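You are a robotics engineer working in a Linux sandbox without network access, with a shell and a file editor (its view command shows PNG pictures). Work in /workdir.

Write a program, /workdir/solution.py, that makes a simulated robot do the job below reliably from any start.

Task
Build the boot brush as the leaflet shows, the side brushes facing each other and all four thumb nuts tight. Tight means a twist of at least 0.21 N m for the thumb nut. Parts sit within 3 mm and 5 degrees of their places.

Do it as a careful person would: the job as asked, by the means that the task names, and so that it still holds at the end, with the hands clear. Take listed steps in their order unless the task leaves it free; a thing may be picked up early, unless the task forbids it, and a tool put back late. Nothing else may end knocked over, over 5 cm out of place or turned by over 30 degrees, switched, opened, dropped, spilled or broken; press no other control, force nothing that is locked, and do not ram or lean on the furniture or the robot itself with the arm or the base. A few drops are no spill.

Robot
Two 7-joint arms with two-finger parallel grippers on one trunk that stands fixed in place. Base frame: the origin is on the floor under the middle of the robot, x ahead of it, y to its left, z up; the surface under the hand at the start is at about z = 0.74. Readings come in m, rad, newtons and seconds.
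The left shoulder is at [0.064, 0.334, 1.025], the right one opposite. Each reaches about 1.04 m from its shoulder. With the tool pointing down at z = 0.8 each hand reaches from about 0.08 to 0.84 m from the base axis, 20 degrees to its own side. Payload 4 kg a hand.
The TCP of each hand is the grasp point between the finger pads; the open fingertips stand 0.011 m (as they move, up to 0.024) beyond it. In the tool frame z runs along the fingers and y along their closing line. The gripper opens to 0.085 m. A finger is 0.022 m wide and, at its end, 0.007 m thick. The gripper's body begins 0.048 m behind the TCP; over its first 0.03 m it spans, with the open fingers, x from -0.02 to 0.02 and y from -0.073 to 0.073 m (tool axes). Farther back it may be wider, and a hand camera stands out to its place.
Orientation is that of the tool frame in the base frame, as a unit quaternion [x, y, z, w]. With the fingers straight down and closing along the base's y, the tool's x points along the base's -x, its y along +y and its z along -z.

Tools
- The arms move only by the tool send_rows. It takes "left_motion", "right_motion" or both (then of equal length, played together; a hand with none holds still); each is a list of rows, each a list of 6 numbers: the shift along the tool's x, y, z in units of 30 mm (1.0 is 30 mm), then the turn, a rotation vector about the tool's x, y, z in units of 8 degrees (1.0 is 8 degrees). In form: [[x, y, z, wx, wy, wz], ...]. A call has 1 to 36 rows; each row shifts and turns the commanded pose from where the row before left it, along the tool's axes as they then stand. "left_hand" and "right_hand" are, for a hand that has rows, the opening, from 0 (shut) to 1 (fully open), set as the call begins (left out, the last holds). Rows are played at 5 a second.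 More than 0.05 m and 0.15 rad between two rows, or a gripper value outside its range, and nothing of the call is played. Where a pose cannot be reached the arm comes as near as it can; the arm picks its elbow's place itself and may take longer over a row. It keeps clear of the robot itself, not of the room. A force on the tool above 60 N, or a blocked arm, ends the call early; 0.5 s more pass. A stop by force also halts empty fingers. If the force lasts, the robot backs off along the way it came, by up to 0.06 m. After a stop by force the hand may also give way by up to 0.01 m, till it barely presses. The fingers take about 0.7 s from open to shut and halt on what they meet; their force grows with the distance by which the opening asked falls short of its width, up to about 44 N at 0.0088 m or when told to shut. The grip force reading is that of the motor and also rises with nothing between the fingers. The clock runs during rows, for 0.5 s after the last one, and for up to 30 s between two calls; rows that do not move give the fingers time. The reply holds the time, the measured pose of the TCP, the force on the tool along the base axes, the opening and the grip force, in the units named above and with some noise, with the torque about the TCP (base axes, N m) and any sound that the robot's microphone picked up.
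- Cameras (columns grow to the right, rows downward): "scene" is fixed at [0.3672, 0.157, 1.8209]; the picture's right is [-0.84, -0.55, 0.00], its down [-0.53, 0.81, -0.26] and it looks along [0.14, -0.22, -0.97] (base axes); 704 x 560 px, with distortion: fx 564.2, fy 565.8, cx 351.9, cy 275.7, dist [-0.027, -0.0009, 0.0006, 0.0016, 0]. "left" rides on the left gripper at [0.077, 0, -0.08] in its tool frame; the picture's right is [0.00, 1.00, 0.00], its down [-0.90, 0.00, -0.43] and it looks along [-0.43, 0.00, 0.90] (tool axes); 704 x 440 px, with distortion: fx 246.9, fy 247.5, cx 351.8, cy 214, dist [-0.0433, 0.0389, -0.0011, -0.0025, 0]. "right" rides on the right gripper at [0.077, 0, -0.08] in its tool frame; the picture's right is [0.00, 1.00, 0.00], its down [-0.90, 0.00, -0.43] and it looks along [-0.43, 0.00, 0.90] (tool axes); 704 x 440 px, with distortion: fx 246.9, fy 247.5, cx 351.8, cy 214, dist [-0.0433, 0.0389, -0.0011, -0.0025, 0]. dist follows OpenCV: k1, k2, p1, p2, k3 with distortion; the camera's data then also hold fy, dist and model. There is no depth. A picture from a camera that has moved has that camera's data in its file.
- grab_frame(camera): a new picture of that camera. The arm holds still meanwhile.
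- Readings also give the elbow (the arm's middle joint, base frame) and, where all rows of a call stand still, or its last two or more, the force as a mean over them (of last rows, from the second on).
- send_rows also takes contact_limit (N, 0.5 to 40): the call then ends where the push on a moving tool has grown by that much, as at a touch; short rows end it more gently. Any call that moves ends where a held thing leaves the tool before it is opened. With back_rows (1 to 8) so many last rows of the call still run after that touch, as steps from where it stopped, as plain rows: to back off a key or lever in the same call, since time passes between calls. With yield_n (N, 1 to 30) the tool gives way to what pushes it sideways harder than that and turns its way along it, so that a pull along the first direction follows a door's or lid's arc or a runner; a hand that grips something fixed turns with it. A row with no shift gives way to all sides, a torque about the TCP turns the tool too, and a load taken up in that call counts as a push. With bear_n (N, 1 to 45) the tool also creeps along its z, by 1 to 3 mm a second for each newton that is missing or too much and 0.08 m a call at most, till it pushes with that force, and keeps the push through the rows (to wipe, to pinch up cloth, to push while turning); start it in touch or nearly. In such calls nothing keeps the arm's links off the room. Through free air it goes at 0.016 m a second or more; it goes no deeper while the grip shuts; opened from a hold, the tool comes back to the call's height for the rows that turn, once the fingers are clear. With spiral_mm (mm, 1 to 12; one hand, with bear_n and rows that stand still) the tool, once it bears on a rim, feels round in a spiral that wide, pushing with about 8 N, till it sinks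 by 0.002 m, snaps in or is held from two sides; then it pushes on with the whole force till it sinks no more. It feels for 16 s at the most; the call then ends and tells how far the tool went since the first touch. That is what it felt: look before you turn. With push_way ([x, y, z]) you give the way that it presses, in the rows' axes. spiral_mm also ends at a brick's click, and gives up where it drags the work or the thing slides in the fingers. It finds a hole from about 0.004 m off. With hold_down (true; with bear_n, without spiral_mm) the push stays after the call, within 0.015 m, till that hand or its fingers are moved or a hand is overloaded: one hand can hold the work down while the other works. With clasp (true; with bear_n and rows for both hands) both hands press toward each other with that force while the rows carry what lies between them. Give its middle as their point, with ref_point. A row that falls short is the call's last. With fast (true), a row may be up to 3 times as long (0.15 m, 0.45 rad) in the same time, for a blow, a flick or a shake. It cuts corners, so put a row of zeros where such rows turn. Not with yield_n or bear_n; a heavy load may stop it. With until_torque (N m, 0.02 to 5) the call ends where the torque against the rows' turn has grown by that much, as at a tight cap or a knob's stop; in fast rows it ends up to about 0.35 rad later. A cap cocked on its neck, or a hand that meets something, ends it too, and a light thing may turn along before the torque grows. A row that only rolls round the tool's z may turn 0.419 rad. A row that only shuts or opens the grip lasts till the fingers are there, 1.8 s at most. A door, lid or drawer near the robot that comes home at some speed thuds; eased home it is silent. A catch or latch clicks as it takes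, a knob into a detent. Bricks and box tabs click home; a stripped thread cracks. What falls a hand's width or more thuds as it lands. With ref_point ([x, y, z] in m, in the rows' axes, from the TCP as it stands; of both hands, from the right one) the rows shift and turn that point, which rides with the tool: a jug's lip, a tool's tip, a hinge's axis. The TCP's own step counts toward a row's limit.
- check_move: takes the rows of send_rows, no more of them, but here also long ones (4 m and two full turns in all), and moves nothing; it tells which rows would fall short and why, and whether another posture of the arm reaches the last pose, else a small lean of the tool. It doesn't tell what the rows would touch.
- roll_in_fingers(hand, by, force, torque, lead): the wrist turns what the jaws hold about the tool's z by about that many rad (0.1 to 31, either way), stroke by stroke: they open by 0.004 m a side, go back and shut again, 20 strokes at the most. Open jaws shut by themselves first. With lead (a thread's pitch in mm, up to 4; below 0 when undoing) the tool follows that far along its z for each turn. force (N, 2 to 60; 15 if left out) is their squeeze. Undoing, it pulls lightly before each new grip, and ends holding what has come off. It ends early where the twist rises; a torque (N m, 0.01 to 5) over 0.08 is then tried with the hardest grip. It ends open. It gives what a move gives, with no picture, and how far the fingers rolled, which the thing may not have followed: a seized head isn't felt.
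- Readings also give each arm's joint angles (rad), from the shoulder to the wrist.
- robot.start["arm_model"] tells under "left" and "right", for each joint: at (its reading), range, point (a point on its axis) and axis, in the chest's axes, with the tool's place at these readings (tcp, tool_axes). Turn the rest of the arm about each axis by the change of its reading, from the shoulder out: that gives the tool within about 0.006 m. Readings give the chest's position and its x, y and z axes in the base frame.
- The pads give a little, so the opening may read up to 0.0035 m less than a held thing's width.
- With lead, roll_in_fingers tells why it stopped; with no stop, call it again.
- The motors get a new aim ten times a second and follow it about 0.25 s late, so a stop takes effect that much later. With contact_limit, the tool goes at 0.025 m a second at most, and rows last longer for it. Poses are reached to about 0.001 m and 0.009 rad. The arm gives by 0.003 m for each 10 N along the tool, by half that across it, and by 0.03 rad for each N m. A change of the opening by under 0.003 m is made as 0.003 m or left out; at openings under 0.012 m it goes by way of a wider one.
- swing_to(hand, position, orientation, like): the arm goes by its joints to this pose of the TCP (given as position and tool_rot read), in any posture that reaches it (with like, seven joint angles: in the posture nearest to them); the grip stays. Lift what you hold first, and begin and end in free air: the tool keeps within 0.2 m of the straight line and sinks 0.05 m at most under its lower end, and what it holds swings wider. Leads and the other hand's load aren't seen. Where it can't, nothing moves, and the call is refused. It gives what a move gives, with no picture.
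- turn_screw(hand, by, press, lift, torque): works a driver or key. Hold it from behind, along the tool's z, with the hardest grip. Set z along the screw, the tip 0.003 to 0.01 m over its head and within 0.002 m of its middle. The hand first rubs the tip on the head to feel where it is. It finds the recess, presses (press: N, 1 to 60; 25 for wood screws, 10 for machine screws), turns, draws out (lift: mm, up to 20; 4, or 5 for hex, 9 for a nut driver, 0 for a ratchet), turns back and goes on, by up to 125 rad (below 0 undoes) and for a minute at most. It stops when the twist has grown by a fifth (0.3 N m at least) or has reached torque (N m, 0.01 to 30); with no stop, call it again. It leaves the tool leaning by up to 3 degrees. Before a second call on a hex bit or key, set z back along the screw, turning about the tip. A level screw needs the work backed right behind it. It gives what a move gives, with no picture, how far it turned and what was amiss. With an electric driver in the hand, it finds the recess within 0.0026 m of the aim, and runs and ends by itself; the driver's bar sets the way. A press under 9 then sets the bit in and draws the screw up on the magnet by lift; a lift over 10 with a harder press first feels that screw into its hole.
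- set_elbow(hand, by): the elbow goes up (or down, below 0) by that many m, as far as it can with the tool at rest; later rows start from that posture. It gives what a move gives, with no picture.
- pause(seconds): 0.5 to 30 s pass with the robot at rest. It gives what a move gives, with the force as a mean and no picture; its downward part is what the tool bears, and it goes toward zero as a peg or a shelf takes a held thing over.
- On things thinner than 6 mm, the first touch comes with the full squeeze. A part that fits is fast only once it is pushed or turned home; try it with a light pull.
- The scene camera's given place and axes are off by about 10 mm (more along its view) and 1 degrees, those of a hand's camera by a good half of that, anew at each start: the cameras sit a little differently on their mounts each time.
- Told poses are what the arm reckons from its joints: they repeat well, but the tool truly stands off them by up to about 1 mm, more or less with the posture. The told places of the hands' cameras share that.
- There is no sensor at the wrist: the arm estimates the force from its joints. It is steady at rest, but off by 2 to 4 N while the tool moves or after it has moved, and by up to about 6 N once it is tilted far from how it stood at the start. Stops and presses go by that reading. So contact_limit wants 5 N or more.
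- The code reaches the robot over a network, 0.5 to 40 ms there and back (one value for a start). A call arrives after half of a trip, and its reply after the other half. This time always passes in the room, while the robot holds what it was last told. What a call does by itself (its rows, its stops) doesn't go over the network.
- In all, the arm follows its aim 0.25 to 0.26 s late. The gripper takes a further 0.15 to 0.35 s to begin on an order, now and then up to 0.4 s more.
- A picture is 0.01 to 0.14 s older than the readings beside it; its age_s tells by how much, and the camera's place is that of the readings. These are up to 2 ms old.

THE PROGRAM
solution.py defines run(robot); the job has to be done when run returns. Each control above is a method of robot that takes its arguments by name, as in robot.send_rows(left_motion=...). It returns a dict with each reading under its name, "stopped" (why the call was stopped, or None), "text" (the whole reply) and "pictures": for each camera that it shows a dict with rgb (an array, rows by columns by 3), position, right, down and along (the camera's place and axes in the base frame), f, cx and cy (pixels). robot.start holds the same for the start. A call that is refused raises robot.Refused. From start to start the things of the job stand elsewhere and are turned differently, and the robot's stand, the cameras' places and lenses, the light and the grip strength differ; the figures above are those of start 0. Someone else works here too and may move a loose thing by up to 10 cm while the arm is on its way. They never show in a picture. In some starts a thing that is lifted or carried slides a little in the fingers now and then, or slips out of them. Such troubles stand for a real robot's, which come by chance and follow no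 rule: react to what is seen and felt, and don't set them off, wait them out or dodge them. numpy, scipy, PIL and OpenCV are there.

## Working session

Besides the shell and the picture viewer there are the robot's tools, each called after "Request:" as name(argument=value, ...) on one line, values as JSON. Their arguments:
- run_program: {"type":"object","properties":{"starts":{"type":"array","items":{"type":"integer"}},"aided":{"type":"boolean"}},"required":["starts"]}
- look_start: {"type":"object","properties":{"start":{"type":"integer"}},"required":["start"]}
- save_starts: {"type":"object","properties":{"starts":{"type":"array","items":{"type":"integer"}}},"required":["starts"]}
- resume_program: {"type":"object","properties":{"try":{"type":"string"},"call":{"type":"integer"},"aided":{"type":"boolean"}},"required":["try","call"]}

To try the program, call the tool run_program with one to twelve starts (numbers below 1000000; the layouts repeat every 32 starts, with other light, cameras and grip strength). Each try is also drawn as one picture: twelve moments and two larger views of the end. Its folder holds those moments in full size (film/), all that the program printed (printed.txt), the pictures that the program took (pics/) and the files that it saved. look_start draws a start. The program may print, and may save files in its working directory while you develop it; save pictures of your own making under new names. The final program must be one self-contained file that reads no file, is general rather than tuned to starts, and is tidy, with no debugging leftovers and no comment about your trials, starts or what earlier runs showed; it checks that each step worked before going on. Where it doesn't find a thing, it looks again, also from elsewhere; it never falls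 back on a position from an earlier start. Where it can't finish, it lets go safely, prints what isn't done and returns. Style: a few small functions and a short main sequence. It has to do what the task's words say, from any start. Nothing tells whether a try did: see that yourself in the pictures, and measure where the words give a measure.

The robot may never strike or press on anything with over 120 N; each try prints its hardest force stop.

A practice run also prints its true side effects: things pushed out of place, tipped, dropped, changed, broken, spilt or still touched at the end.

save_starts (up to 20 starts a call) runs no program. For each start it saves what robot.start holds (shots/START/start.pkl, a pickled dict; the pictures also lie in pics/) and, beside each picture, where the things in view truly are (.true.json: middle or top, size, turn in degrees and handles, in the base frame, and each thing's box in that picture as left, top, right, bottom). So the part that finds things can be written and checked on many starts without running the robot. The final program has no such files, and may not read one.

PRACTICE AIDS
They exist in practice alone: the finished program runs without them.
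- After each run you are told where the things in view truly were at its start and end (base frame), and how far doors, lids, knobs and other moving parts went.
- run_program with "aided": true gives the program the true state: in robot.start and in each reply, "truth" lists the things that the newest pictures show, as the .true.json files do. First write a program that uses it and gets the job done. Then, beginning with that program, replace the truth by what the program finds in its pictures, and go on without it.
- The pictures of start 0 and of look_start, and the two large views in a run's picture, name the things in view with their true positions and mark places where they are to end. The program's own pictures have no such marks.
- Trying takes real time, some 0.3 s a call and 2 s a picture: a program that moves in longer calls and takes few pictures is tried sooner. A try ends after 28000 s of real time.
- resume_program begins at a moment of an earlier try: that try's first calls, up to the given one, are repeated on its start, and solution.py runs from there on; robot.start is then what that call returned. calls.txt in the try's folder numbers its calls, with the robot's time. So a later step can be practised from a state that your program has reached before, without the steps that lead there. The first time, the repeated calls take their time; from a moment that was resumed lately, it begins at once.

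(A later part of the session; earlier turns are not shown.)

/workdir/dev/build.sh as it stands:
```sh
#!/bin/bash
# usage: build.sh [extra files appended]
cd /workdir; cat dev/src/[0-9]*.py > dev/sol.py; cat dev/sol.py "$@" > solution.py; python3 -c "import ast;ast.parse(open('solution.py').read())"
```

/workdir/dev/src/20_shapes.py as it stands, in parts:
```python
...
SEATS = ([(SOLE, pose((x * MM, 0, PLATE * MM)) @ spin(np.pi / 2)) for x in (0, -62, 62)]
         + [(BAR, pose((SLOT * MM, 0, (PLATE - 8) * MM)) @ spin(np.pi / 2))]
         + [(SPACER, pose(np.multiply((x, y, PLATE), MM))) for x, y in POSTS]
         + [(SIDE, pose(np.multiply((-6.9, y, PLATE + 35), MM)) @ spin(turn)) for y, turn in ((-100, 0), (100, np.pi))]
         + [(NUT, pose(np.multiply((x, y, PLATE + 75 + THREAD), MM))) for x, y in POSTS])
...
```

Request:
run_program(starts=[400,401,402,403,404,405,406,407,408,409,410,411])

```text
start 400: the program ran to its end; ended at 168 s after 97 calls; force stops 0; side effects: bb sole0 is still touched; picture: runs/041_start400/film.png
truly, at the start (base frame, m): boot brush base middle [0.559, 0.021, 0.79], turned 1.0 degrees; sole brush middle [0.492, 0.355, 0.759], turned -147.0 degrees; sole brush middle [0.775, 0.113, 0.759], turned 103.0 degrees; sole brush middle [0.697, 0.349, 0.759], turned -54.0 degrees; mud bar middle [0.663, 0.222, 0.771], turned -52.0 degrees; side brush middle [0.504, 0.22, 0.76], turned -79.0 degrees; side brush middle [0.578, -0.182, 0.76], turned -101.0 degrees; post spacer middle [0.729, -0.033, 0.757], turned -174.0 degrees; post spacer middle [0.647, -0.278, 0.757], turned -94.0 degrees; post spacer middle [0.518, -0.353, 0.757], turned 144.0 degrees; post spacer middle [0.72, -0.205, 0.757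], turned -3.0 degrees; thumb nut middle [0.796, -0.347, 0.748], turned 84.0 degrees; thumb nut middle [0.813, -0.084, 0.748], turned 79.0 degrees; thumb nut middle [0.612, -0.36, 0.748], turned 174.0 degrees; thumb nut middle [0.686, -0.336, 0.748], turned 3.0 degrees; bar block middle [0.663, 0.222, 0.753], turned 38.0 degrees
truly, at the end (base frame, m): boot brush base middle [0.559, 0.021, 0.79], turned 1.0 degrees; sole brush middle [0.563, 0.038, 1.008], turned -179.0 degrees; sole brush middle [0.775, 0.113, 0.759], turned 103.0 degrees; mud bar middle [0.663, 0.222, 0.771], turned -52.0 degrees; side brush middle [0.504, 0.22, 0.76], turned -79.0 degrees; side brush middle [0.578, -0.182, 0.76], turned -101.0 degrees; post spacer middle [0.729, -0.033, 0.757], turned -174.0 degrees; post spacer middle [0.647, -0.278, 0.757], turned -94.0 degrees; post spacer middle [0.518, -0.353, 0.757], turned 144.0 degrees; post spacer middle [0.72, -0.205, 0.757], turned -3.0 degrees; thumb nut middle [0.796, -0.347, 0.748], turned 84.0 degrees; thumb nut middle [0.813, -0.084, 0.748], turned 79.0 degrees; thumb nut middle [0.612, -0.36, 0.748], turned 174.0 degrees; thumb nut middle [0.686, -0.336, 0.748], turned 3.0 degrees; bar block middle [0.663, 0.222, 0.753], turned 38.0 degrees
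Setback: the sole brush does not go home.
Setback: there is no room to set the sole brush down.
Setback: there is no room to set the sole brush down.
Setback: there is no room to set the sole brush down.
Setback: there is no room to set the sole brush down.
Setback: there is no room to set the sole brush down.
Setback: there is no room to set the sole brush down.
Setback: there is no room to set the sole brush down.
Setback: there is no room to set the sole brush down.
Setback: there is no room to set the sole brush down.
Setback: there is no room to set the sole brush down.
Setback: there is no room to set the sole brush down.
Setback: there is no room to set the sole brush down.
Setback: there is no room to set the sole brush down.
Setback: there is no room to set the sole brush down.
Setback: there is no room to set the sole brush down.
Setback: there is no room to set the sole brush down.
Setback: there is no room to set the sole brush down.
Setback: there is no room to set the sole brush down.
Setback: there is no room to set the sole brush down.
Setback: there is no room to set the sole brush down.
Setback: there is no room to set the sole brush down.
Setback: there is no room to set the sole brush down.
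Setback: there is no room to set the sole brush down.
Setback: there is no room to set the sole brush down.
Setback: there is no room to set the sole brush down.
Setback: there is no room to set the sole brush down.
Setback: there is no room to set the sole brush down.
Setback: there is no room to set the sole brush down.
Setback: there is no room to set the sole brush down.
Setback: there is no room to set the sole brush down.
Setback: there is no room to set the sole brush down.
Setback: there is no room to set the sole brush down.
Setback: there is no room to set the sole brush down.
Setback: there is no room to set the sole brush down.
Setback: there is no room to set the sole brush down.
Setback: there is no room to set the sole brush down.
Setback: there is no room to set the sole brush down.
Setback: there is no room to set the sole brush down.
Setback: there is no room to set the sole brush down.
Not fitted or not tight: sole brush, sole brush, sole brush, mud bar, spacer, spacer, spacer, spacer, side brush, side brush, thumb nut, thumb nut, thumb nut, thumb nut.

start 401: the program ran to its end; ended at 1624 s after 441 calls; force stops 0; side effects: none; picture: runs/041_start401/film.png
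truly, at the start (base frame, m): boot brush base middle [0.601, -0.005, 0.79], turned 167.0 degrees; sole brush middle [0.428, 0.28, 0.759], turned -75.0 degrees; sole brush middle [0.646, 0.319, 0.759], turned -93.0 degrees; sole brush middle [0.393, 0.142, 0.759], turned -91.0 degrees; mud bar middle [0.789, 0.311, 0.771], turned -108.0 degrees; side brush middle [0.622, 0.196, 0.76], turned -90.0 degrees; side brush middle [0.553, -0.186, 0.76], turned -89.0 degrees; post spacer middle [0.495, -0.363, 0.757], turned 118.0 degrees; post spacer middle [0.388, -0.055, 0.757], turned -159.0 degrees; post spacer middle [0.384, -0.233, 0.757], turned -12.0 degrees; post spacer middle [0.626, -0.248, 0.757], turned -110.0 degrees; thumb nut middle [0.58, -0.427, 0.748], turned -35.0 degrees; thumb nut middle [0.631, -0.361, 0.748], turned -70.0 degrees; thumb nut middle [0.438, -0.434, 0.748], turned 29.0 degrees; thumb nut middle [0.409, -0.283, 0.748], turned -101.0 degrees
truly, at the end (base frame, m): boot brush base middle [0.582, 0.006, 0.79], turned 169.0 degrees; sole brush middle [0.59, 0.049, 0.773], turned -10.0 degrees; sole brush middle [0.568, -0.073, 0.773], turned -11.0 degrees; sole brush middle [0.579, -0.012, 0.773], turned 169.0 degrees; mud bar middle [0.599, 0.1, 0.777], turned -10.0 degrees; side brush middle [0.664, -0.021, 0.809], turned 169.0 degrees; side brush middle [0.495, 0.011, 0.809], turned -11.0 degrees; post spacer middle [0.492, 0.073, 0.771], turned 139.0 degrees; post spacer middle [0.47, -0.046, 0.771], turned 7.0 degrees; post spacer middle [0.667, -0.083, 0.771], turned -136.0 degrees; thumb nut middle [0.47, -0.046, 0.837], turned 86.0 degrees; thumb nut middle [0.667, -0.083, 0.837], turned -68.0 degrees; thumb nut middle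 [0.492, 0.072, 0.837], turned 46.0 degrees; thumb nut middle [0.689, 0.035, 0.837], turned -55.0 degrees
Setback: the thumb nut slipped out of the fingers.
Setback: the thumb nut slipped out of the fingers.
The boot brush is built.

start 402: the program ran to its end; ended at 1512 s after 348 calls; force stops 0; side effects: none; picture: runs/041_start402/film.png
truly, at the start (base frame, m): boot brush base middle [0.543, -0.068, 0.79], turned -87.0 degrees; sole brush middle [0.431, 0.244, 0.759], turned -3.0 degrees; sole brush middle [0.525, 0.278, 0.759], turned -90.0 degrees; sole brush middle [0.606, 0.314, 0.759], turned -62.0 degrees; mud bar middle [0.752, 0.222, 0.771], turned -118.0 degrees; side brush middle [0.595, 0.119, 0.76], turned -99.0 degrees; side brush middle [0.547, -0.453, 0.76], turned 108.0 degrees; post spacer middle [0.582, -0.267, 0.757], turned 40.0 degrees; post spacer middle [0.64, -0.274, 0.757], turned -48.0 degrees; post spacer middle [0.716, -0.055, 0.757], turned 88.0 degrees; post spacer middle [0.359, -0.246, 0.757], turned 179.0 degrees; thumb nut middle [0.481, -0.274, 0.748], turned -77.0 degrees; thumb nut middle [0.41, -0.284, 0.748], turned 101.0 degrees; thumb nut middle [0.391, -0.187, 0.748], turned -97.0 degrees; thumb nut middle [0.643, -0.329, 0.748], turned -163.0 degrees; bar block middle [0.752, 0.222, 0.753], turned -28.0 degrees
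truly, at the end (base frame, m): boot brush base middle [0.543, -0.068, 0.79], turned -87.0 degrees; sole brush middle [0.562, -0.067, 0.773], turned 93.0 degrees; sole brush middle [0.624, -0.064, 0.773], turned -88.0 degrees; sole brush middle [0.5, -0.07, 0.773], turned -88.0 degrees; mud bar middle [0.447, -0.071, 0.777], turned -87.0 degrees; side brush middle [0.551, 0.019, 0.809], turned -87.0 degrees; side brush middle [0.559, -0.153, 0.809], turned 93.0 degrees; post spacer middle [0.49, 0.03, 0.771], turned 89.0 degrees; post spacer middle [0.499, -0.17, 0.771], turned -16.0 degrees; post spacer middle [0.619, -0.164, 0.771], turned 76.0 degrees; post spacer middle [0.61, 0.036, 0.771], turned 166.0 degrees; thumb nut middle [0.619, -0.164, 0.837], turned -89.0 degrees; thumb nut middle [0.61, 0.036, 0.837], turned 98.0 degrees; thumb nut middle [0.49, 0.03, 0.837], turned -126.0 degrees; thumb nut middle [0.499, -0.17, 0.837], turned -160.0 degrees
The boot brush is built.

start 403: the program ran to its end; ended at 1501 s after 364 calls; force stops 0; side effects: none; picture: runs/041_start403/film.png
truly, at the start (base frame, m): boot brush base middle [0.548, 0.1, 0.79], turned -90.0 degrees; sole brush middle [0.444, 0.316, 0.759], turned -58.0 degrees; sole brush middle [0.728, 0.189, 0.759], turned 111.0 degrees; sole brush middle [0.49, 0.486, 0.759], turned -76.0 degrees; mud bar middle [0.679, 0.449, 0.771], turned -59.0 degrees; side brush middle [0.594, 0.313, 0.76], turned -76.0 degrees; side brush middle [0.482, -0.069, 0.76], turned -89.0 degrees; post spacer middle [0.591, -0.264, 0.757], turned -119.0 degrees; post spacer middle [0.405, -0.14, 0.757], turned -53.0 degrees; post spacer middle [0.496, -0.18, 0.757], turned -131.0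 degrees; post spacer middle [0.46, -0.317, 0.757], turned -109.0 degrees; thumb nut middle [0.716, -0.169, 0.748], turned -7.0 degrees; thumb nut middle [0.528, -0.348, 0.748], turned -74.0 degrees; thumb nut middle [0.738, 0.002, 0.748], turned 162.0 degrees; thumb nut middle [0.559, -0.176, 0.748], turned -26.0 degrees; bar block middle [0.679, 0.449, 0.753], turned 31.0 degrees
truly, at the end (base frame, m): boot brush base middle [0.549, 0.1, 0.79], turned -90.0 degrees; sole brush middle [0.629, 0.1, 0.773], turned -90.0 degrees; sole brush middle [0.505, 0.1, 0.773], turned 90.0 degrees; sole brush middle [0.568, 0.1, 0.773], turned 90.0 degrees; mud bar middle [0.453, 0.1, 0.777], turned -90.0 degrees; side brush middle [0.561, 0.014, 0.809], turned 90.0 degrees; side brush middle [0.559, 0.186, 0.809], turned -90.0 degrees; post spacer middle [0.62, 0.2, 0.771], turned -89.0 degrees; post spacer middle [0.5, 0.0, 0.771], turned -39.0 degrees; post spacer middle [0.5, 0.2, 0.771], turned -116.0 degrees; post spacer middle [0.62, 0.0, 0.771], turned -35.0 degrees; thumb nut middle [0.5, 0.2, 0.837], turned -8.0 degrees; thumb nut middle [0.5, 0.0, 0.837], turned -74.0 degrees; thumb nut middle [0.62, 0.2, 0.837], turned -138.0 degrees; thumb nut middle [0.62, 0.0, 0.837], turned -24.0 degrees; bar block middle [0.678, 0.448, 0.753], turned 31.0 degrees
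The boot brush is built.

start 404: the program ran to its end; ended at 1679 s after 483 calls; force stops 0; side effects: none; picture: runs/041_start404/film.png
truly, at the start (base frame, m): boot brush base middle [0.545, -0.014, 0.79], turned -89.0 degrees; sole brush middle [0.722, 0.03, 0.759], turned 94.0 degrees; sole brush middle [0.514, 0.322, 0.759], turned -106.0 degrees; sole brush middle [0.604, 0.316, 0.759], turned 81.0 degrees; mud bar middle [0.697, 0.31, 0.771], turned -74.0 degrees; side brush middle [0.451, 0.197, 0.76], turned -104.0 degrees; side brush middle [0.556, -0.19, 0.76], turned -88.0 degrees; post spacer middle [0.384, 0.082, 0.757], turned 103.0 degrees; post spacer middle [0.479, -0.334, 0.757], turned 19.0 degrees; post spacer middle [0.706, -0.193, 0.757], turned -149.0 degrees; post spacer middle [0.612, -0.342, 0.757], turned 137.0 degrees; thumb nut middle [0.668, -0.333, 0.748], turned 110.0 degrees; thumb nut middle [0.695, -0.136, 0.748], turned -4.0 degrees; thumb nut middle [0.581, -0.495, 0.748], turned -10.0 degrees; thumb nut middle [0.589, -0.268, 0.748], turned 22.0 degrees; bar block middle [0.697, 0.31, 0.753], turned 16.0 degrees
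truly, at the end (base frame, m): boot brush base middle [0.545, -0.014, 0.79], turned -89.0 degrees; sole brush middle [0.626, -0.012, 0.773], turned -89.0 degrees; sole brush middle [0.502, -0.015, 0.773], turned -89.0 degrees; sole brush middle [0.564, -0.013, 0.773], turned -89.0 degrees; mud bar middle [0.45, -0.016, 0.777], turned -89.0 degrees; side brush middle [0.559, -0.1, 0.809], turned 91.0 degrees; side brush middle [0.555, 0.072, 0.809], turned -89.0 degrees; post spacer middle [0.499, -0.115, 0.771], turned 75.0 degrees; post spacer middle [0.615, 0.088, 0.771], turned 5.0 degrees; post spacer middle [0.619, -0.113, 0.771], turned -89.0 degrees; post spacer middle [0.494, 0.085, 0.771], turned -147.0 degrees; thumb nut middle [0.494, 0.085, 0.837], turned 111.0 degrees; thumb nut middle [0.614, 0.088, 0.837], turned -1.0 degrees; thumb nut middle [0.499, -0.115, 0.837], turned -13.0 degrees; thumb nut middle [0.619, -0.112, 0.837], turned 2.0 degrees; bar block middle [0.697, 0.31, 0.753], turned 16.0 degrees
Setback: the sole brush slipped out of the fingers.
Setback: the sole brush slipped out of the fingers.
Setback: the sole brush slipped out of the fingers.
Setback: the fingers missed the side brush.
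The boot brush is built.

start 405: the program ran to its end; ended at 1388 s after 359 calls; force stops 0; side effects: none; picture: runs/041_start405/film.png
truly, at the start (base frame, m): boot brush base middle [0.549, -0.05, 0.79], turned -90.0 degrees; sole brush middle [0.419, 0.409, 0.759], turned 127.0 degrees; sole brush middle [0.652, 0.339, 0.759], turned 113.0 degrees; sole brush middle [0.445, 0.202, 0.759], turned -126.0 degrees; mud bar middle [0.594, 0.179, 0.771], turned -59.0 degrees; side brush middle [0.745, 0.039, 0.76], turned -153.0 degrees; side brush middle [0.517, -0.254, 0.76], turned -78.0 degrees; post spacer middle [0.378, -0.207, 0.757], turned 96.0 degrees; post spacer middle [0.541, -0.448, 0.757], turned -23.0 degrees; post spacer middle [0.663, -0.357, 0.757], turned 2.0 degrees; post spacer middle [0.406, -0.08, 0.757], turned -168.0 degrees; thumb nut middle [0.774, -0.201, 0.748], turned -51.0 degrees; thumb nut middle [0.436, -0.495, 0.748], turned -45.0 degrees; thumb nut middle [0.488, -0.397, 0.748], turned 92.0 degrees; thumb nut middle [0.761, -0.319, 0.748], turned -148.0 degrees; bar block middle [0.594, 0.179, 0.753], turned 31.0 degrees
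truly, at the end (base frame, m): boot brush base middle [0.549, -0.05, 0.79], turned -90.0 degrees; sole brush middle [0.63, -0.05, 0.773], turned 90.0 degrees; sole brush middle [0.506, -0.05, 0.773], turned 90.0 degrees; sole brush middle [0.567, -0.049, 0.773], turned -90.0 degrees; mud bar middle [0.453, -0.05, 0.777], turned -90.0 degrees; side brush middle [0.561, 0.036, 0.809], turned -90.0 degrees; side brush middle [0.56, -0.136, 0.809], turned 90.0 degrees; post spacer middle [0.5, -0.149, 0.771], turned 112.0 degrees; post spacer middle [0.62, -0.15, 0.771], turned -7.0 degrees; post spacer middle [0.62, 0.051, 0.771], turned 46.0 degrees; post spacer middle [0.5, 0.05, 0.771], turned 147.0 degrees; thumb nut middle [0.62, 0.05, 0.837], turned -25.0 degrees; thumb nut middle [0.5, -0.15, 0.837], turned -47.0 degrees; thumb nut middle [0.5, 0.05, 0.837], turned 105.0 degrees; thumb nut middle [0.62, -0.15, 0.837], turned -164.0 degrees
The boot brush is built.

start 406: the program ran to its end; ended at 1342 s after 338 calls; force stops 0; side effects: none; picture: runs/041_start406/film.png
truly, at the start (base frame, m): boot brush base middle [0.509, -0.029, 0.79], turned 3.0 degrees; sole brush middle [0.432, 0.313, 0.759], turned 124.0 degrees; sole brush middle [0.528, 0.244, 0.759], turned 91.0 degrees; sole brush middle [0.625, 0.355, 0.759], turned -7.0 degrees; mud bar middle [0.809, 0.229, 0.771], turned -106.0 degrees; side brush middle [0.556, 0.141, 0.76], turned -87.0 degrees; side brush middle [0.614, -0.228, 0.76], turned -64.0 degrees; post spacer middle [0.635, -0.367, 0.757], turned -28.0 degrees; post spacer middle [0.466, -0.36, 0.757], turned -80.0 degrees; post spacer middle [0.535, -0.418, 0.757], turned -177.0 degrees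; post spacer middle [0.402, -0.25, 0.757], turned 150.0 degrees; thumb nut middle [0.407, -0.459, 0.748], turned 33.0 degrees; thumb nut middle [0.736, -0.257, 0.748], turned 21.0 degrees; thumb nut middle [0.696, 0.0, 0.748], turned 23.0 degrees; thumb nut middle [0.463, -0.289, 0.748], turned -144.0 degrees; bar block middle [0.809, 0.229, 0.753], turned -16.0 degrees
truly, at the end (base frame, m): boot brush base middle [0.509, -0.029, 0.79], turned 3.0 degrees; sole brush middle [0.512, -0.073, 0.773], turned -177.0 degrees; sole brush middle [0.506, 0.051, 0.773], turned -177.0 degrees; sole brush middle [0.509, -0.011, 0.773], turned 3.0 degrees; mud bar middle [0.514, -0.124, 0.777], turned -177.0 degrees; side brush middle [0.595, -0.014, 0.809], turned -177.0 degrees; side brush middle [0.423, -0.021, 0.809], turned 3.0 degrees; post spacer middle [0.412, -0.082, 0.771], turned -10.0 degrees; post spacer middle [0.406, 0.038, 0.771], turned -63.0 degrees; post spacer middle [0.612, -0.072, 0.771], turned -158.0 degrees; post spacer middle [0.605, 0.048, 0.771], turned 168.0 degrees; thumb nut middle [0.412, -0.082, 0.837], turned 49.0 degrees; thumb nut middle [0.606, 0.048, 0.837], turned -53.0 degrees; thumb nut middle [0.406, 0.038, 0.837], turned -7.0 degrees; thumb nut middle [0.612, -0.072, 0.837], turned -143.0 degrees
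The boot brush is built.

start 407: the program ran to its end; ended at 1562 s after 433 calls; force stops 0; side effects: none; picture: runs/041_start407/film.png
truly, at the start (base frame, m): boot brush base middle [0.545, 0.055, 0.79], turned -87.0 degrees; sole brush middle [0.414, 0.435, 0.759], turned 66.0 degrees; sole brush middle [0.64, 0.481, 0.759], turned -109.0 degrees; sole brush middle [0.747, 0.058, 0.759], turned -102.0 degrees; mud bar middle [0.691, 0.284, 0.771], turned -90.0 degrees; side brush middle [0.548, 0.314, 0.76], turned 132.0 degrees; side brush middle [0.582, -0.162, 0.76], turned -67.0 degrees; post spacer middle [0.599, -0.43, 0.757], turned 128.0 degrees; post spacer middle [0.38, -0.057, 0.757], turned 77.0 degrees; post spacer middle [0.453, -0.232, 0.757], turned -22.0 degrees; post spacer middle [0.405, -0.208, 0.757], turned -38.0 degrees; thumb nut middle [0.416, -0.143, 0.748], turned 69.0 degrees; thumb nut middle [0.616, -0.347, 0.748], turned 36.0 degrees; thumb nut middle [0.392, -0.347, 0.748], turned 55.0 degrees; thumb nut middle [0.715, -0.171, 0.748], turned 156.0 degrees; bar block middle [0.691, 0.284, 0.753], turned 0.0 degrees
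truly, at the end (base frame, m): boot brush base middle [0.545, 0.055, 0.79], turned -87.0 degrees; sole brush middle [0.502, 0.052, 0.773], turned 93.0 degrees; sole brush middle [0.564, 0.056, 0.773], turned 94.0 degrees; sole brush middle [0.626, 0.06, 0.773], turned 93.0 degrees; mud bar middle [0.449, 0.05, 0.777], turned -87.0 degrees; side brush middle [0.562, -0.03, 0.809], turned 93.0 degrees; side brush middle [0.552, 0.142, 0.809], turned -87.0 degrees; post spacer middle [0.61, 0.159, 0.771], turned 140.0 degrees; post spacer middle [0.491, 0.152, 0.771], turned 50.0 degrees; post spacer middle [0.623, -0.041, 0.771], turned -4.0 degrees; post spacer middle [0.503, -0.047, 0.771], turned -20.0 degrees; thumb nut middle [0.491, 0.152, 0.837], turned 69.0 degrees; thumb nut middle [0.503, -0.047, 0.837], turned 33.0 degrees; thumb nut middle [0.611, 0.159, 0.837], turned 59.0 degrees; thumb nut middle [0.622, -0.04, 0.837], turned 142.0 degrees; bar block middle [0.691, 0.284, 0.753], turned 0.0 degrees
Setback: the sole brush does not sit in the fingers as it should.
Setback: the sole brush slipped out of the fingers.
The boot brush is built.

start 408: the program ran to its end; ended at 1506 s after 435 calls; force stops 0; side effects: none; picture: runs/041_start408/film.png
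truly, at the start (base frame, m): boot brush base middle [0.711, -0.191, 0.79], turned -90.0 degrees; sole brush middle [0.533, -0.011, 0.759], turned -65.0 degrees; sole brush middle [0.747, 0.104, 0.759], turned -174.0 degrees; sole brush middle [0.593, 0.23, 0.759], turned -63.0 degrees; mud bar middle [0.814, 0.239, 0.771], turned -101.0 degrees; side brush middle [0.694, -0.019, 0.76], turned -89.0 degrees; side brush middle [0.802, -0.429, 0.76], turned 110.0 degrees; post spacer middle [0.503, -0.22, 0.757], turned -11.0 degrees; post spacer middle [0.504, -0.387, 0.757], turned 43.0 degrees; post spacer middle [0.617, -0.384, 0.757], turned -168.0 degrees; post spacer middle [0.662, -0.372, 0.757], turned -164.0 degrees; thumb nut middle [0.52, -0.521, 0.748], turned 88.0 degrees; thumb nut middle [0.672, -0.453, 0.748], turned 88.0 degrees; thumb nut middle [0.871, -0.293, 0.748], turned -75.0 degrees; thumb nut middle [0.49, -0.465, 0.748], turned -115.0 degrees; bar block middle [0.814, 0.239, 0.753], turned -11.0 degrees
truly, at the end (base frame, m): boot brush base middle [0.655, -0.224, 0.79], turned -93.0 degrees; sole brush middle [0.674, -0.225, 0.773], turned -93.0 degrees; sole brush middle [0.736, -0.228, 0.773], turned -93.0 degrees; sole brush middle [0.612, -0.223, 0.773], turned -93.0 degrees; mud bar middle [0.56, -0.22, 0.777], turned 87.0 degrees; side brush middle [0.671, -0.138, 0.809], turned -93.0 degrees; side brush middle [0.663, -0.31, 0.809], turned 87.0 degrees; post spacer middle [0.722, -0.328, 0.771], turned -14.0 degrees; post spacer middle [0.602, -0.322, 0.771], turned 41.0 degrees; post spacer middle [0.731, -0.128, 0.771], turned -170.0 degrees; post spacer middle [0.611, -0.122, 0.771], turned -107.0 degrees; thumb nut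 middle [0.611, -0.122, 0.837], turned 99.0 degrees; thumb nut middle [0.722, -0.327, 0.837], turned 82.0 degrees; thumb nut middle [0.731, -0.127, 0.837], turned -36.0 degrees; thumb nut middle [0.602, -0.322, 0.837], turned -121.0 degrees
The boot brush is built.

start 409: the program ran to its end; ended at 1457 s after 409 calls; force stops 0; side effects: none; picture: runs/041_start409/film.png
truly, at the start (base frame, m): boot brush base middle [0.548, 0.05, 0.79], turned -90.0 degrees; sole brush middle [0.457, 0.42, 0.759], turned 1.0 degrees; sole brush middle [0.809, 0.326, 0.759], turned 118.0 degrees; sole brush middle [0.731, 0.097, 0.759], turned -73.0 degrees; mud bar middle [0.635, 0.353, 0.771], turned -74.0 degrees; side brush middle [0.509, 0.248, 0.76], turned -89.0 degrees; side brush middle [0.564, -0.198, 0.76], turned 12.0 degrees; post spacer middle [0.441, -0.3, 0.757], turned -45.0 degrees; post spacer middle [0.408, -0.394, 0.757], turned -172.0 degrees; post spacer middle [0.744, -0.075, 0.757], turned -30.0 degrees; post spacer middle [0.379, -0.176, 0.757], turned -73.0 degrees; thumb nut middle [0.666, -0.277, 0.748], turned 73.0 degrees; thumb nut middle [0.597, -0.351, 0.748], turned 55.0 degrees; thumb nut middle [0.39, 0.033, 0.748], turned -134.0 degrees; thumb nut middle [0.812, -0.284, 0.748], turned -138.0 degrees; bar block middle [0.635, 0.353, 0.753], turned 16.0 degrees
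truly, at the end (base frame, m): boot brush base middle [0.549, 0.05, 0.79], turned -90.0 degrees; sole brush middle [0.568, 0.05, 0.773], turned -90.0 degrees; sole brush middle [0.629, 0.051, 0.773], turned 90.0 degrees; sole brush middle [0.506, 0.05, 0.773], turned -90.0 degrees; mud bar middle [0.453, 0.051, 0.777], turned -90.0 degrees; side brush middle [0.561, 0.136, 0.809], turned -90.0 degrees; side brush middle [0.561, -0.036, 0.809], turned 90.0 degrees; post spacer middle [0.62, -0.05, 0.771], turned -15.0 degrees; post spacer middle [0.5, 0.15, 0.771], turned -126.0 degrees; post spacer middle [0.62, 0.151, 0.771], turned -30.0 degrees; post spacer middle [0.5, -0.05, 0.771], turned -58.0 degrees; thumb nut middle [0.62, -0.05, 0.837], turned 68.0 degrees; thumb nut middle [0.5, -0.05, 0.837], turned 51.0 degrees; thumb nut middle [0.5, 0.15, 0.837], turned -154.0 degrees; thumb nut middle [0.62, 0.15, 0.837], turned 173.0 degrees; bar block middle [0.635, 0.353, 0.753], turned 16.0 degrees
Setback: the sole brush is not where it should be.
The boot brush is built.

start 410: the program ran to its end; ended at 1458 s after 380 calls; force stops 0; side effects: none; picture: runs/041_start410/film.png
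truly, at the start (base frame, m): boot brush base middle [0.577, -0.032, 0.79], turned -8.0 degrees; sole brush middle [0.554, 0.305, 0.759], turned -114.0 degrees; sole brush middle [0.419, 0.239, 0.759], turned -121.0 degrees; sole brush middle [0.586, 0.168, 0.759], turned -50.0 degrees; mud bar middle [0.713, 0.221, 0.771], turned -118.0 degrees; side brush middle [0.544, 0.424, 0.76], turned 99.0 degrees; side brush middle [0.563, -0.24, 0.76], turned -95.0 degrees; post spacer middle [0.605, -0.311, 0.757], turned -136.0 degrees; post spacer middle [0.416, -0.421, 0.757], turned -142.0 degrees; post spacer middle [0.78, -0.244, 0.757], turned -68.0 degrees; post spacer middle [0.397, -0.218, 0.757], turned 67.0 degrees; thumb nut middle [0.621, -0.449, 0.748], turned 136.0 degrees; thumb nut middle [0.491, -0.344, 0.748], turned 9.0 degrees; thumb nut middle [0.473, -0.419, 0.748], turned 87.0 degrees; thumb nut middle [0.58, -0.381, 0.748], turned -8.0 degrees
truly, at the end (base frame, m): boot brush base middle [0.577, -0.032, 0.79], turned -8.0 degrees; sole brush middle [0.589, 0.048, 0.773], turned 172.0 degrees; sole brush middle [0.579, -0.013, 0.773], turned 172.0 degrees; sole brush middle [0.571, -0.075, 0.773], turned -8.0 degrees; mud bar middle [0.565, -0.127, 0.777], turned 172.0 degrees; side brush middle [0.493, -0.01, 0.809], turned -8.0 degrees; side brush middle [0.664, -0.032, 0.809], turned 172.0 degrees; post spacer middle [0.488, 0.053, 0.771], turned -144.0 degrees; post spacer middle [0.669, -0.094, 0.771], turned -110.0 degrees; post spacer middle [0.686, 0.025, 0.771], turned -62.0 degrees; post spacer middle [0.471, -0.066, 0.771], turned 120.0 degrees; thumb nut middle [0.686, 0.025, 0.837], turned 158.0 degrees; thumb nut middle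 [0.471, -0.066, 0.837], turned 13.0 degrees; thumb nut middle [0.67, -0.094, 0.837], turned 91.0 degrees; thumb nut middle [0.488, 0.052, 0.837], turned 11.0 degrees
Setback: the fingers missed the spacer.
The boot brush is built.

start 411: the program ran to its end; ended at 1450 s after 375 calls; force stops 0; side effects: none; picture: runs/041_start411/film.png
truly, at the start (base frame, m): boot brush base middle [0.596, 0.049, 0.79], turned -91.0 degrees; sole brush middle [0.443, 0.222, 0.759], turned -96.0 degrees; sole brush middle [0.474, 0.4, 0.759], turned -60.0 degrees; sole brush middle [0.824, 0.075, 0.759], turned -138.0 degrees; mud bar middle [0.793, 0.328, 0.771], turned -120.0 degrees; side brush middle [0.632, 0.379, 0.76], turned 53.0 degrees; side brush middle [0.669, -0.272, 0.76], turned -174.0 degrees; post spacer middle [0.87, -0.269, 0.757], turned -81.0 degrees; post spacer middle [0.445, -0.337, 0.757], turned 165.0 degrees; post spacer middle [0.465, -0.383, 0.757], turned 85.0 degrees; post spacer middle [0.494, -0.191, 0.757], turned -127.0 degrees; thumb nut middle [0.455, -0.257, 0.748], turned -180.0 degrees; thumb nut middle [0.546, -0.167, 0.748], turned 23.0 degrees; thumb nut middle [0.518, -0.388, 0.748], turned 51.0 degrees; thumb nut middle [0.596, -0.356, 0.748], turned -39.0 degrees
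truly, at the end (base frame, m): boot brush base middle [0.596, 0.049, 0.79], turned -91.0 degrees; sole brush middle [0.616, 0.049, 0.773], turned -91.0 degrees; sole brush middle [0.553, 0.05, 0.773], turned -91.0 degrees; sole brush middle [0.677, 0.048, 0.773], turned -91.0 degrees; mud bar middle [0.501, 0.05, 0.777], turned -91.0 degrees; side brush middle [0.607, -0.037, 0.809], turned 89.0 degrees; side brush middle [0.609, 0.135, 0.809], turned -91.0 degrees; post spacer middle [0.669, 0.148, 0.771], turned -19.0 degrees; post spacer middle [0.667, -0.052, 0.771], turned 150.0 degrees; post spacer middle [0.55, 0.15, 0.771], turned 159.0 degrees; post spacer middle [0.547, -0.05, 0.771], turned -115.0 degrees; thumb nut middle [0.67, 0.148, 0.837], turned 179.0 degrees; thumb nut middle [0.55, 0.15, 0.837], turned 19.0 degrees; thumb nut middle [0.546, -0.05, 0.837], turned 56.0 degrees; thumb nut middle [0.666, -0.052, 0.837], turned -45.0 degrees
The boot brush is built.
```

```bash
cd /workdir; ls runs/041_start400 runs/041_start400/pics | head -70 | tr '\n' ' '; echo; sed -n '40,100p' runs/041_start400/calls.txt | cut -c1-200
```

```text
runs/041_start400: calls.txt film film.png pics printed.txt solution.py  runs/041_start400/pics: 000_left.json 000_left.png 000_right.json 000_right.png 000_scene.json 000_scene.png 006_left.json 006_left.png 008_left.json 008_left.png 012_right.json 012_right.png 014_right.json 014_right.png 017_right.json 017_right.png 019_right.json 019_right.png 022_right.json 022_right.png 024_right.json 024_right.png 027_right.json 027_right.png 029_right.json 029_right.png 034_left.json 034_left.png 036_left.json 036_left.png 039_left.json 039_left.png 041_left.json 041_left.png 044_left.json 044_left.png 046_left.json 046_left.png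 049_left.json 049_left.png 052_left.json 052_left.png 056_left.json 056_left.png 059_left.json 059_left.png 066_left.json 066_left.png 068_left.json 068_left.png 075_left.json 075_left.png 083_left.json 083_left.png 093_left.json 093_left.png 103_left.json 103_left.png 
40 100.0 s send_rows
41 100.0 s grab_frame
42 101.8 s send_rows
43 103.7 s send_rows
44 103.7 s grab_frame
45 105.4 s send_rows
46 107.1 s send_rows
47 107.2 s grab_frame
48 108.4 s send_rows
49 111.1 s send_rows
50 113.2 s send_rows
51 118.3 s send_rows
52 118.3 s grab_frame
53 120.3 s send_rows
54 120.3 s grab_frame
55 121.8 s send_rows
56 123.3 s send_rows
57 124.6 s pause
58 125.5 s send_rows
59 126.4 s send_rows
60 126.4 s grab_frame
61 127.9 s send_rows
62 128.8 s send_rows
63 130.4 s send_rows
64 131.7 s pause
65 132.6 s send_rows
66 133.5 s send_rows
67 133.5 s grab_frame
68 135.0 s send_rows
69 135.9 s send_rows
70 136.8 s send_rows
71 137.7 s send_rows
72 140.1 s send_rows
73 141.4 s pause
74 142.9 s send_rows
75 144.0 s send_rows
76 144.0 s grab_frame
77 145.5 s send_rows
78 146.4 s send_rows
79 147.3 s send_rows
80 148.2 s send_rows
81 149.9 s send_rows
82 151.2 s pause
83 152.1 s send_rows
84 153.0 s send_rows
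85 153.0 s grab_frame
86 154.5 s send_rows
87 155.4 s send_rows
88 157.3 s send_rows
89 158.6 s pause
90 159.7 s send_rows
91 161.0 s send_rows
92 162.1 s send_rows
93 163.2 s send_rows
94 164.3 s send_rows
95 165.3 s send_rows
96 166.4 s send_rows
97 167.5 s send_rows
```

View /workdir/runs/041_start400/film.png

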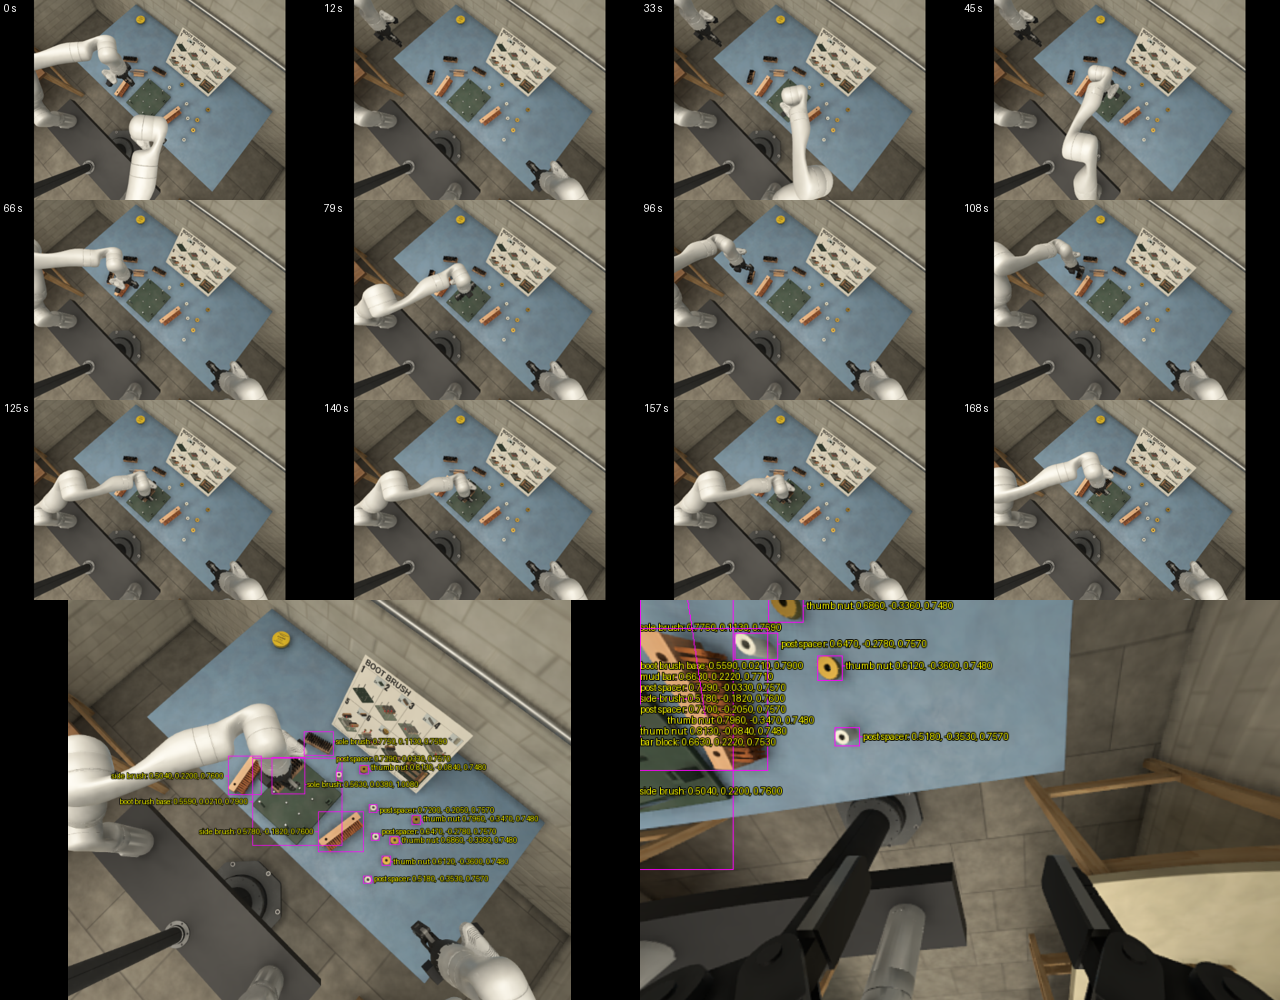

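```bash
cd /workdir/runs/041_start400/pics; python3 - <<'E'
import cv2,numpy as np
ims=[cv2.imread(f'{n}_left.png') for n in ('056','059','066','068','075','103')]
cv2.imwrite('/tmp/a.png',np.vstack([np.hstack(ims[i:i+2]) for i in (0,2,4)]))
E
cd /workdir/dev; cat > stop1.py <<'E'
# ---- development only: stop after the first part
SEATS_ALL=list(SEATS)
_fp1=fit_part
def fit_part(bench,number): return number>0 or _fp1(bench,number)
TRIES=4
E
bash build.sh dev/dbg.py dev/stop1.py dev/trace.py
```

```text
(no output)
```

View /tmp/a.png

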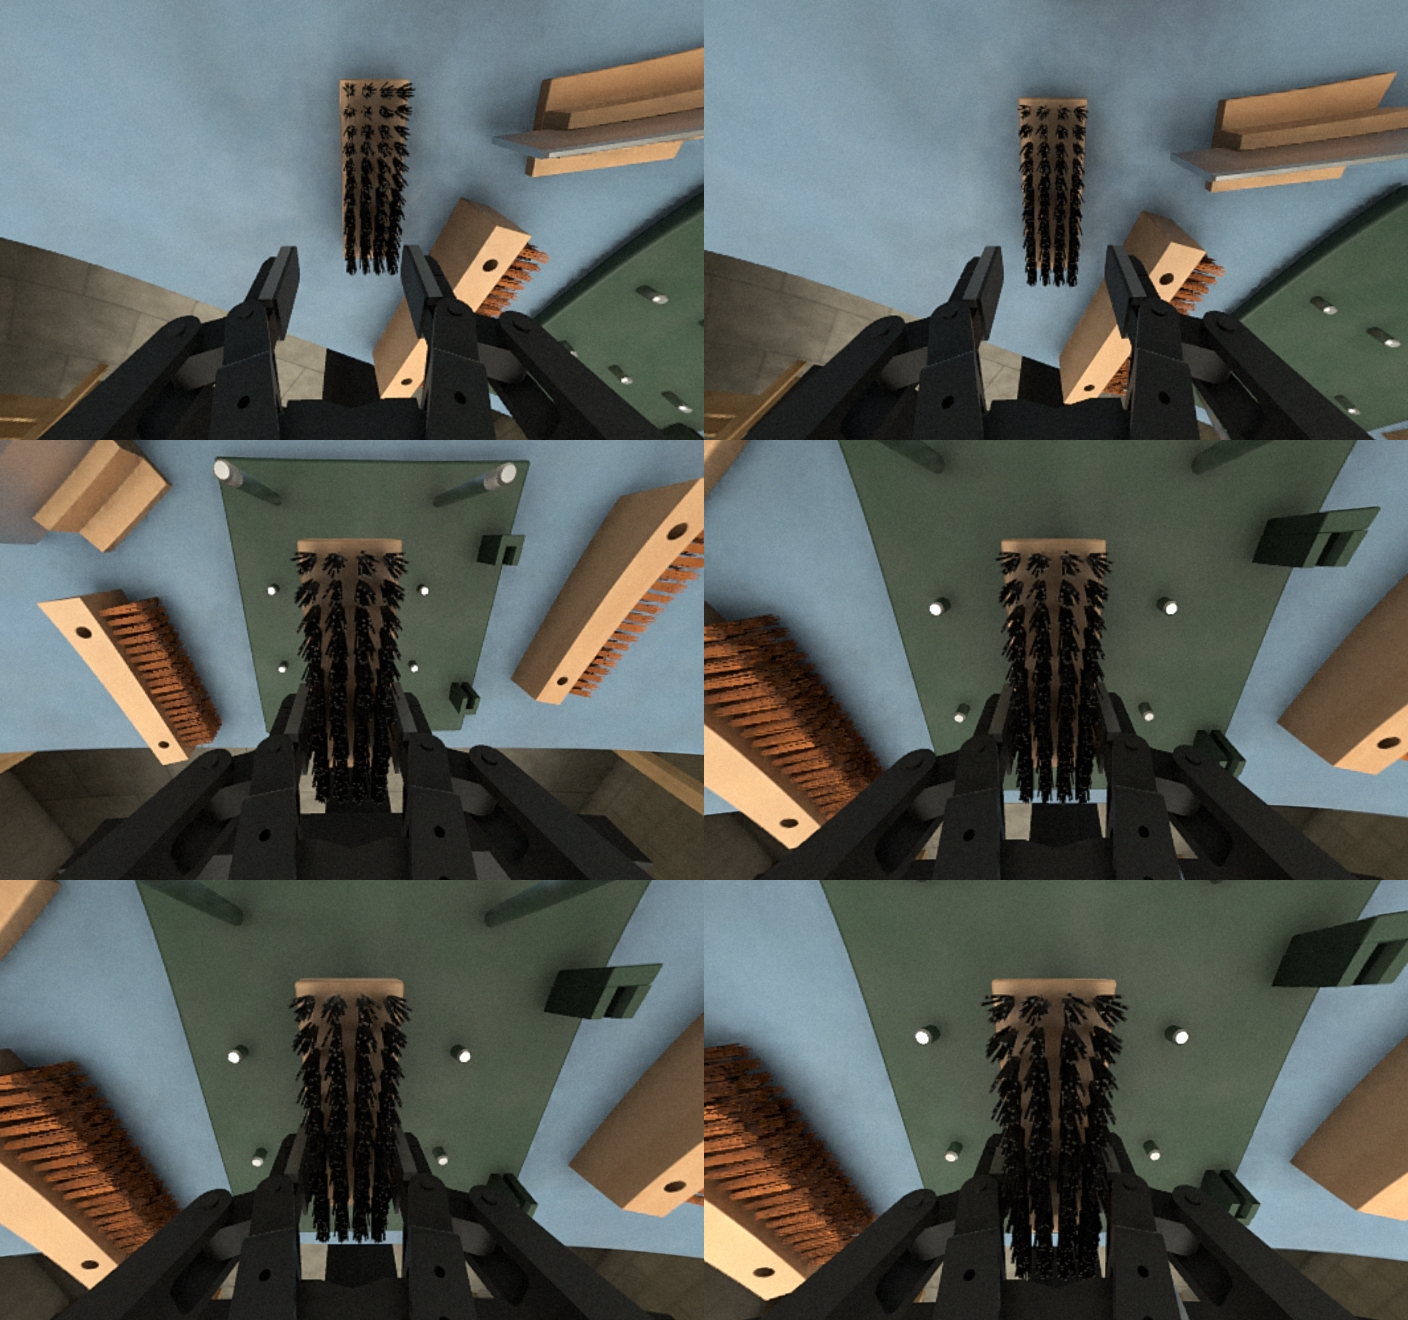

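Request:
run_program(starts=[400], aided=true)

```text
start 400: the program ran to its end; ended at 128 s after 56 calls; force stops 0; side effects: none; picture: runs/042_start400/film.png
truly, at the start (base frame, m): boot brush base middle [0.559, 0.021, 0.79], turned 1.0 degrees; sole brush middle [0.492, 0.355, 0.759], turned -147.0 degrees; sole brush middle [0.775, 0.113, 0.759], turned 103.0 degrees; sole brush middle [0.697, 0.349, 0.759], turned -54.0 degrees; mud bar middle [0.663, 0.222, 0.771], turned -52.0 degrees; side brush middle [0.504, 0.22, 0.76], turned -79.0 degrees; side brush middle [0.578, -0.182, 0.76], turned -101.0 degrees; post spacer middle [0.729, -0.033, 0.757], turned -174.0 degrees; post spacer middle [0.647, -0.278, 0.757], turned -94.0 degrees; post spacer middle [0.518, -0.353, 0.757], turned 144.0 degrees; post spacer middle [0.72, -0.205, 0.757], turned -3.0 degrees; thumb nut middle [0.796, -0.347, 0.748], turned 84.0 degrees; thumb nut middle [0.813, -0.084, 0.748], turned 79.0 degrees; thumb nut middle [0.612, -0.36, 0.748], turned 174.0 degrees; thumb nut middle [0.686, -0.336, 0.748], turned 3.0 degrees; bar block middle [0.663, 0.222, 0.753], turned 38.0 degrees
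truly, at the end (base frame, m): boot brush base middle [0.559, 0.021, 0.79], turned 1.0 degrees; sole brush middle [0.559, 0.039, 0.773], turned -179.0 degrees; sole brush middle [0.775, 0.113, 0.759], turned 103.0 degrees; sole brush middle [0.697, 0.349, 0.759], turned -54.0 degrees; mud bar middle [0.663, 0.222, 0.771], turned -52.0 degrees; side brush middle [0.504, 0.22, 0.76], turned -79.0 degrees; side brush middle [0.578, -0.182, 0.76], turned -101.0 degrees; post spacer middle [0.729, -0.033, 0.757], turned -174.0 degrees; post spacer middle [0.647, -0.278, 0.757], turned -94.0 degrees; post spacer middle [0.518, -0.353, 0.757], turned 144.0 degrees; post spacer middle [0.72, -0.205, 0.757], turned -3.0 degrees; thumb nut middle [0.796, -0.347, 0.748], turned 84.0 degrees; thumb nut middle [0.813, -0.084, 0.748], turned 79.0 degrees; thumb nut middle [0.612, -0.36, 0.748], turned 174.0 degrees; thumb nut middle [0.686, -0.336, 0.748], turned 3.0 degrees
```

```bash
cd /workdir; sed -n '/calibrate/p;/== 0/,$p' runs/042_start400/log.txt | cut -c1-230 | head -40; cat runs/041_start400/pics/066_left.json; cat runs/041_start400/calls.txt | head -3
```

```text
  calibrate [v9 cpu8.7] right [ 3.12 -5.91  7.33] [-0.  -0.4  0.3] base [558.58  39.31 740.  ] h91.26 s0.00
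  calibrate [v15 cpu9.6] left [-0.32  2.29 -0.86] [-0.29  0.73  0.41] base [558.8   39.27 740.  ] h91.36 s0.00
== 0 sole brush
  choose_plan [v15 cpu0.2] left sole brush at [491.31 354.91 740.  ] h33.02 s0.00 lean 0/0 off [-0.    0.   26.78] w36+8 goal [558.8   39.27 753.7 ] h-178.64 s0.00 cost 0.09
    #37 t96 l 11 {'left_hand': 1.0} p[491.1 355.3 882.1] w85.1 F[ 0.9 -1.  -0.3]     
  observe [v16 cpu0.3] 14
  seen_at [v16 cpu0.0] True sole brush edges 0.8 [0.01 0.02 0.  ] [0.   0.   0.01] true-est [ 0.03  0.7  -0.5 ] yaw -147.0 tilt 0
    #39 t99 l 5 {'left_hand': 0.612} p[491.2 355.3 882.2] w52.5 F[ 0.9 -1.1 -0.5]     
    #40 t100 l 3 {'left_hand': 0.612} p[492.  354.4 816. ] w52.5 F[ 0.8 -0.1  0.4]     
  observe [v17 cpu0.2] 14
  seen_at [v17 cpu0.0] True sole brush edges 0.87 [-0.01  0.05  0.  ] [ 0.    0.   -0.09] true-est [ 1.74  1.48 -0.5 ] yaw -147.0 tilt 0
  approach [v17 cpu1.0] left sole brush at [490.26 353.52 740.  ] h33.31 s0.00 lean 0/0 off [-0.    0.   26.78] w36+8 goal [558.8   39.27 753.7 ] h-178.64 s0.00 cost 0.03 true-est [ 1.74  1.48 -0.5 ] yaw -147.0 tilt 0
    #42 t102 l 2  p[490.9 353.3 817.4] w52.5 F[ 0.7 -0.6 -0.6]     
    #43 t104 l 3 {'contact_limit': 10} p[490.  353.6 766.7] w52.5 F[ 0.7 -1.2  0.6]     
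    #44 t106 l 5 {'left_hand': 0.0} p[489.9 353.6 766.7] w36.0 F[ 0.5 -1.2  0.4]     
    #45 t112 l 25  p[558.6  39.6 883.3] w36.0 F[ 0.7 -0.5 -0.8]     
  check_load [v18 cpu0.3] sole brush slid(tool axes) [1.36 0.18 1.39] [-0.03  0.03 -0.01] edges 0.87 true-est [ 0.8  -0.43  1.29] yaw -179.0 tilt 0
  refit_base [v18 cpu0.3] seat moved [0.12 0.07 0.12] [-0.08 -0.13 -0.05] edges 0.9 0.89
    #47 t114 l 4  p[557.8  40.  819.7] w36.0 F[ 0.2 -0.3 -0.8]     
  check_load [v19 cpu0.3] sole brush slid(tool axes) [ 0.09  0.01 -0.72] [ 0.01 -0.    0.01] edges 0.87 true-est [0.51 0.17 0.17] yaw -179.0 tilt 0
  refit_base [v19 cpu0.2] seat moved [-0.18  0.24  0.21] [-0.03 -0.1   0.08] edges 0.79 0.79
    #49 t116 l 2  p[556.8  39.  799.3] w36.0 F[ 1.2 -1.1  0.2]     
    #50 t118 l 11 {'contact_limit': 16} p[557.6  38.9 780.8] w36.0 F[ 0.5 -1.   1.8] STOP stopped in row 11 (left hand): the force on the tool changed    
  press_home [v19 cpu0.0] True above -0.5 aside [0.3  0.22]
    #52 t122 l 5 {'left_hand': 0.518} p[557.5  38.9 780.8] w44.4 F[ 1.2 -1.   0.1]     
    #53 t123 l 4  p[557.5  39.1 881.1] w44.4 F[ 0.2 -2.  -0.5]     
  seen_at [v20 cpu0.0] True sole brush edges 0.93 [ 1.25 -0.05  0.07] [-0.11 -0.45 -0.12] true-est [ 1.2   0.05 -0.48] yaw -179.0 tilt 0
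== 0 sole brush (fitted)
== 1 sole brush
== 2 sole brush
== 3 mud bar
== 4 spacer
== 5 spacer
== 6 spacer
== 7 spacer
== 8 side brush
== 9 side brush
== 10 thumb nut
== 11 thumb nut
== 12 thumb nut
{"position": [0.6354, 0.0427, 0.9645], "right": [0.0302, -0.9995, 0.0068], "down": [-0.903, -0.0244, 0.429], "along": [-0.4286, -0.0191, -0.9033], "f": 246.9, "cx": 351.8, "cy": 214.0, "fy": 247.5, "dist": [-0.0433, 0.0389, -0.0011, -0.0025, 0], "model": "radial", "age_s": 0.043}1 6.2 s send_rows
2 12.3 s send_rows
3 14.8 s send_rows
```

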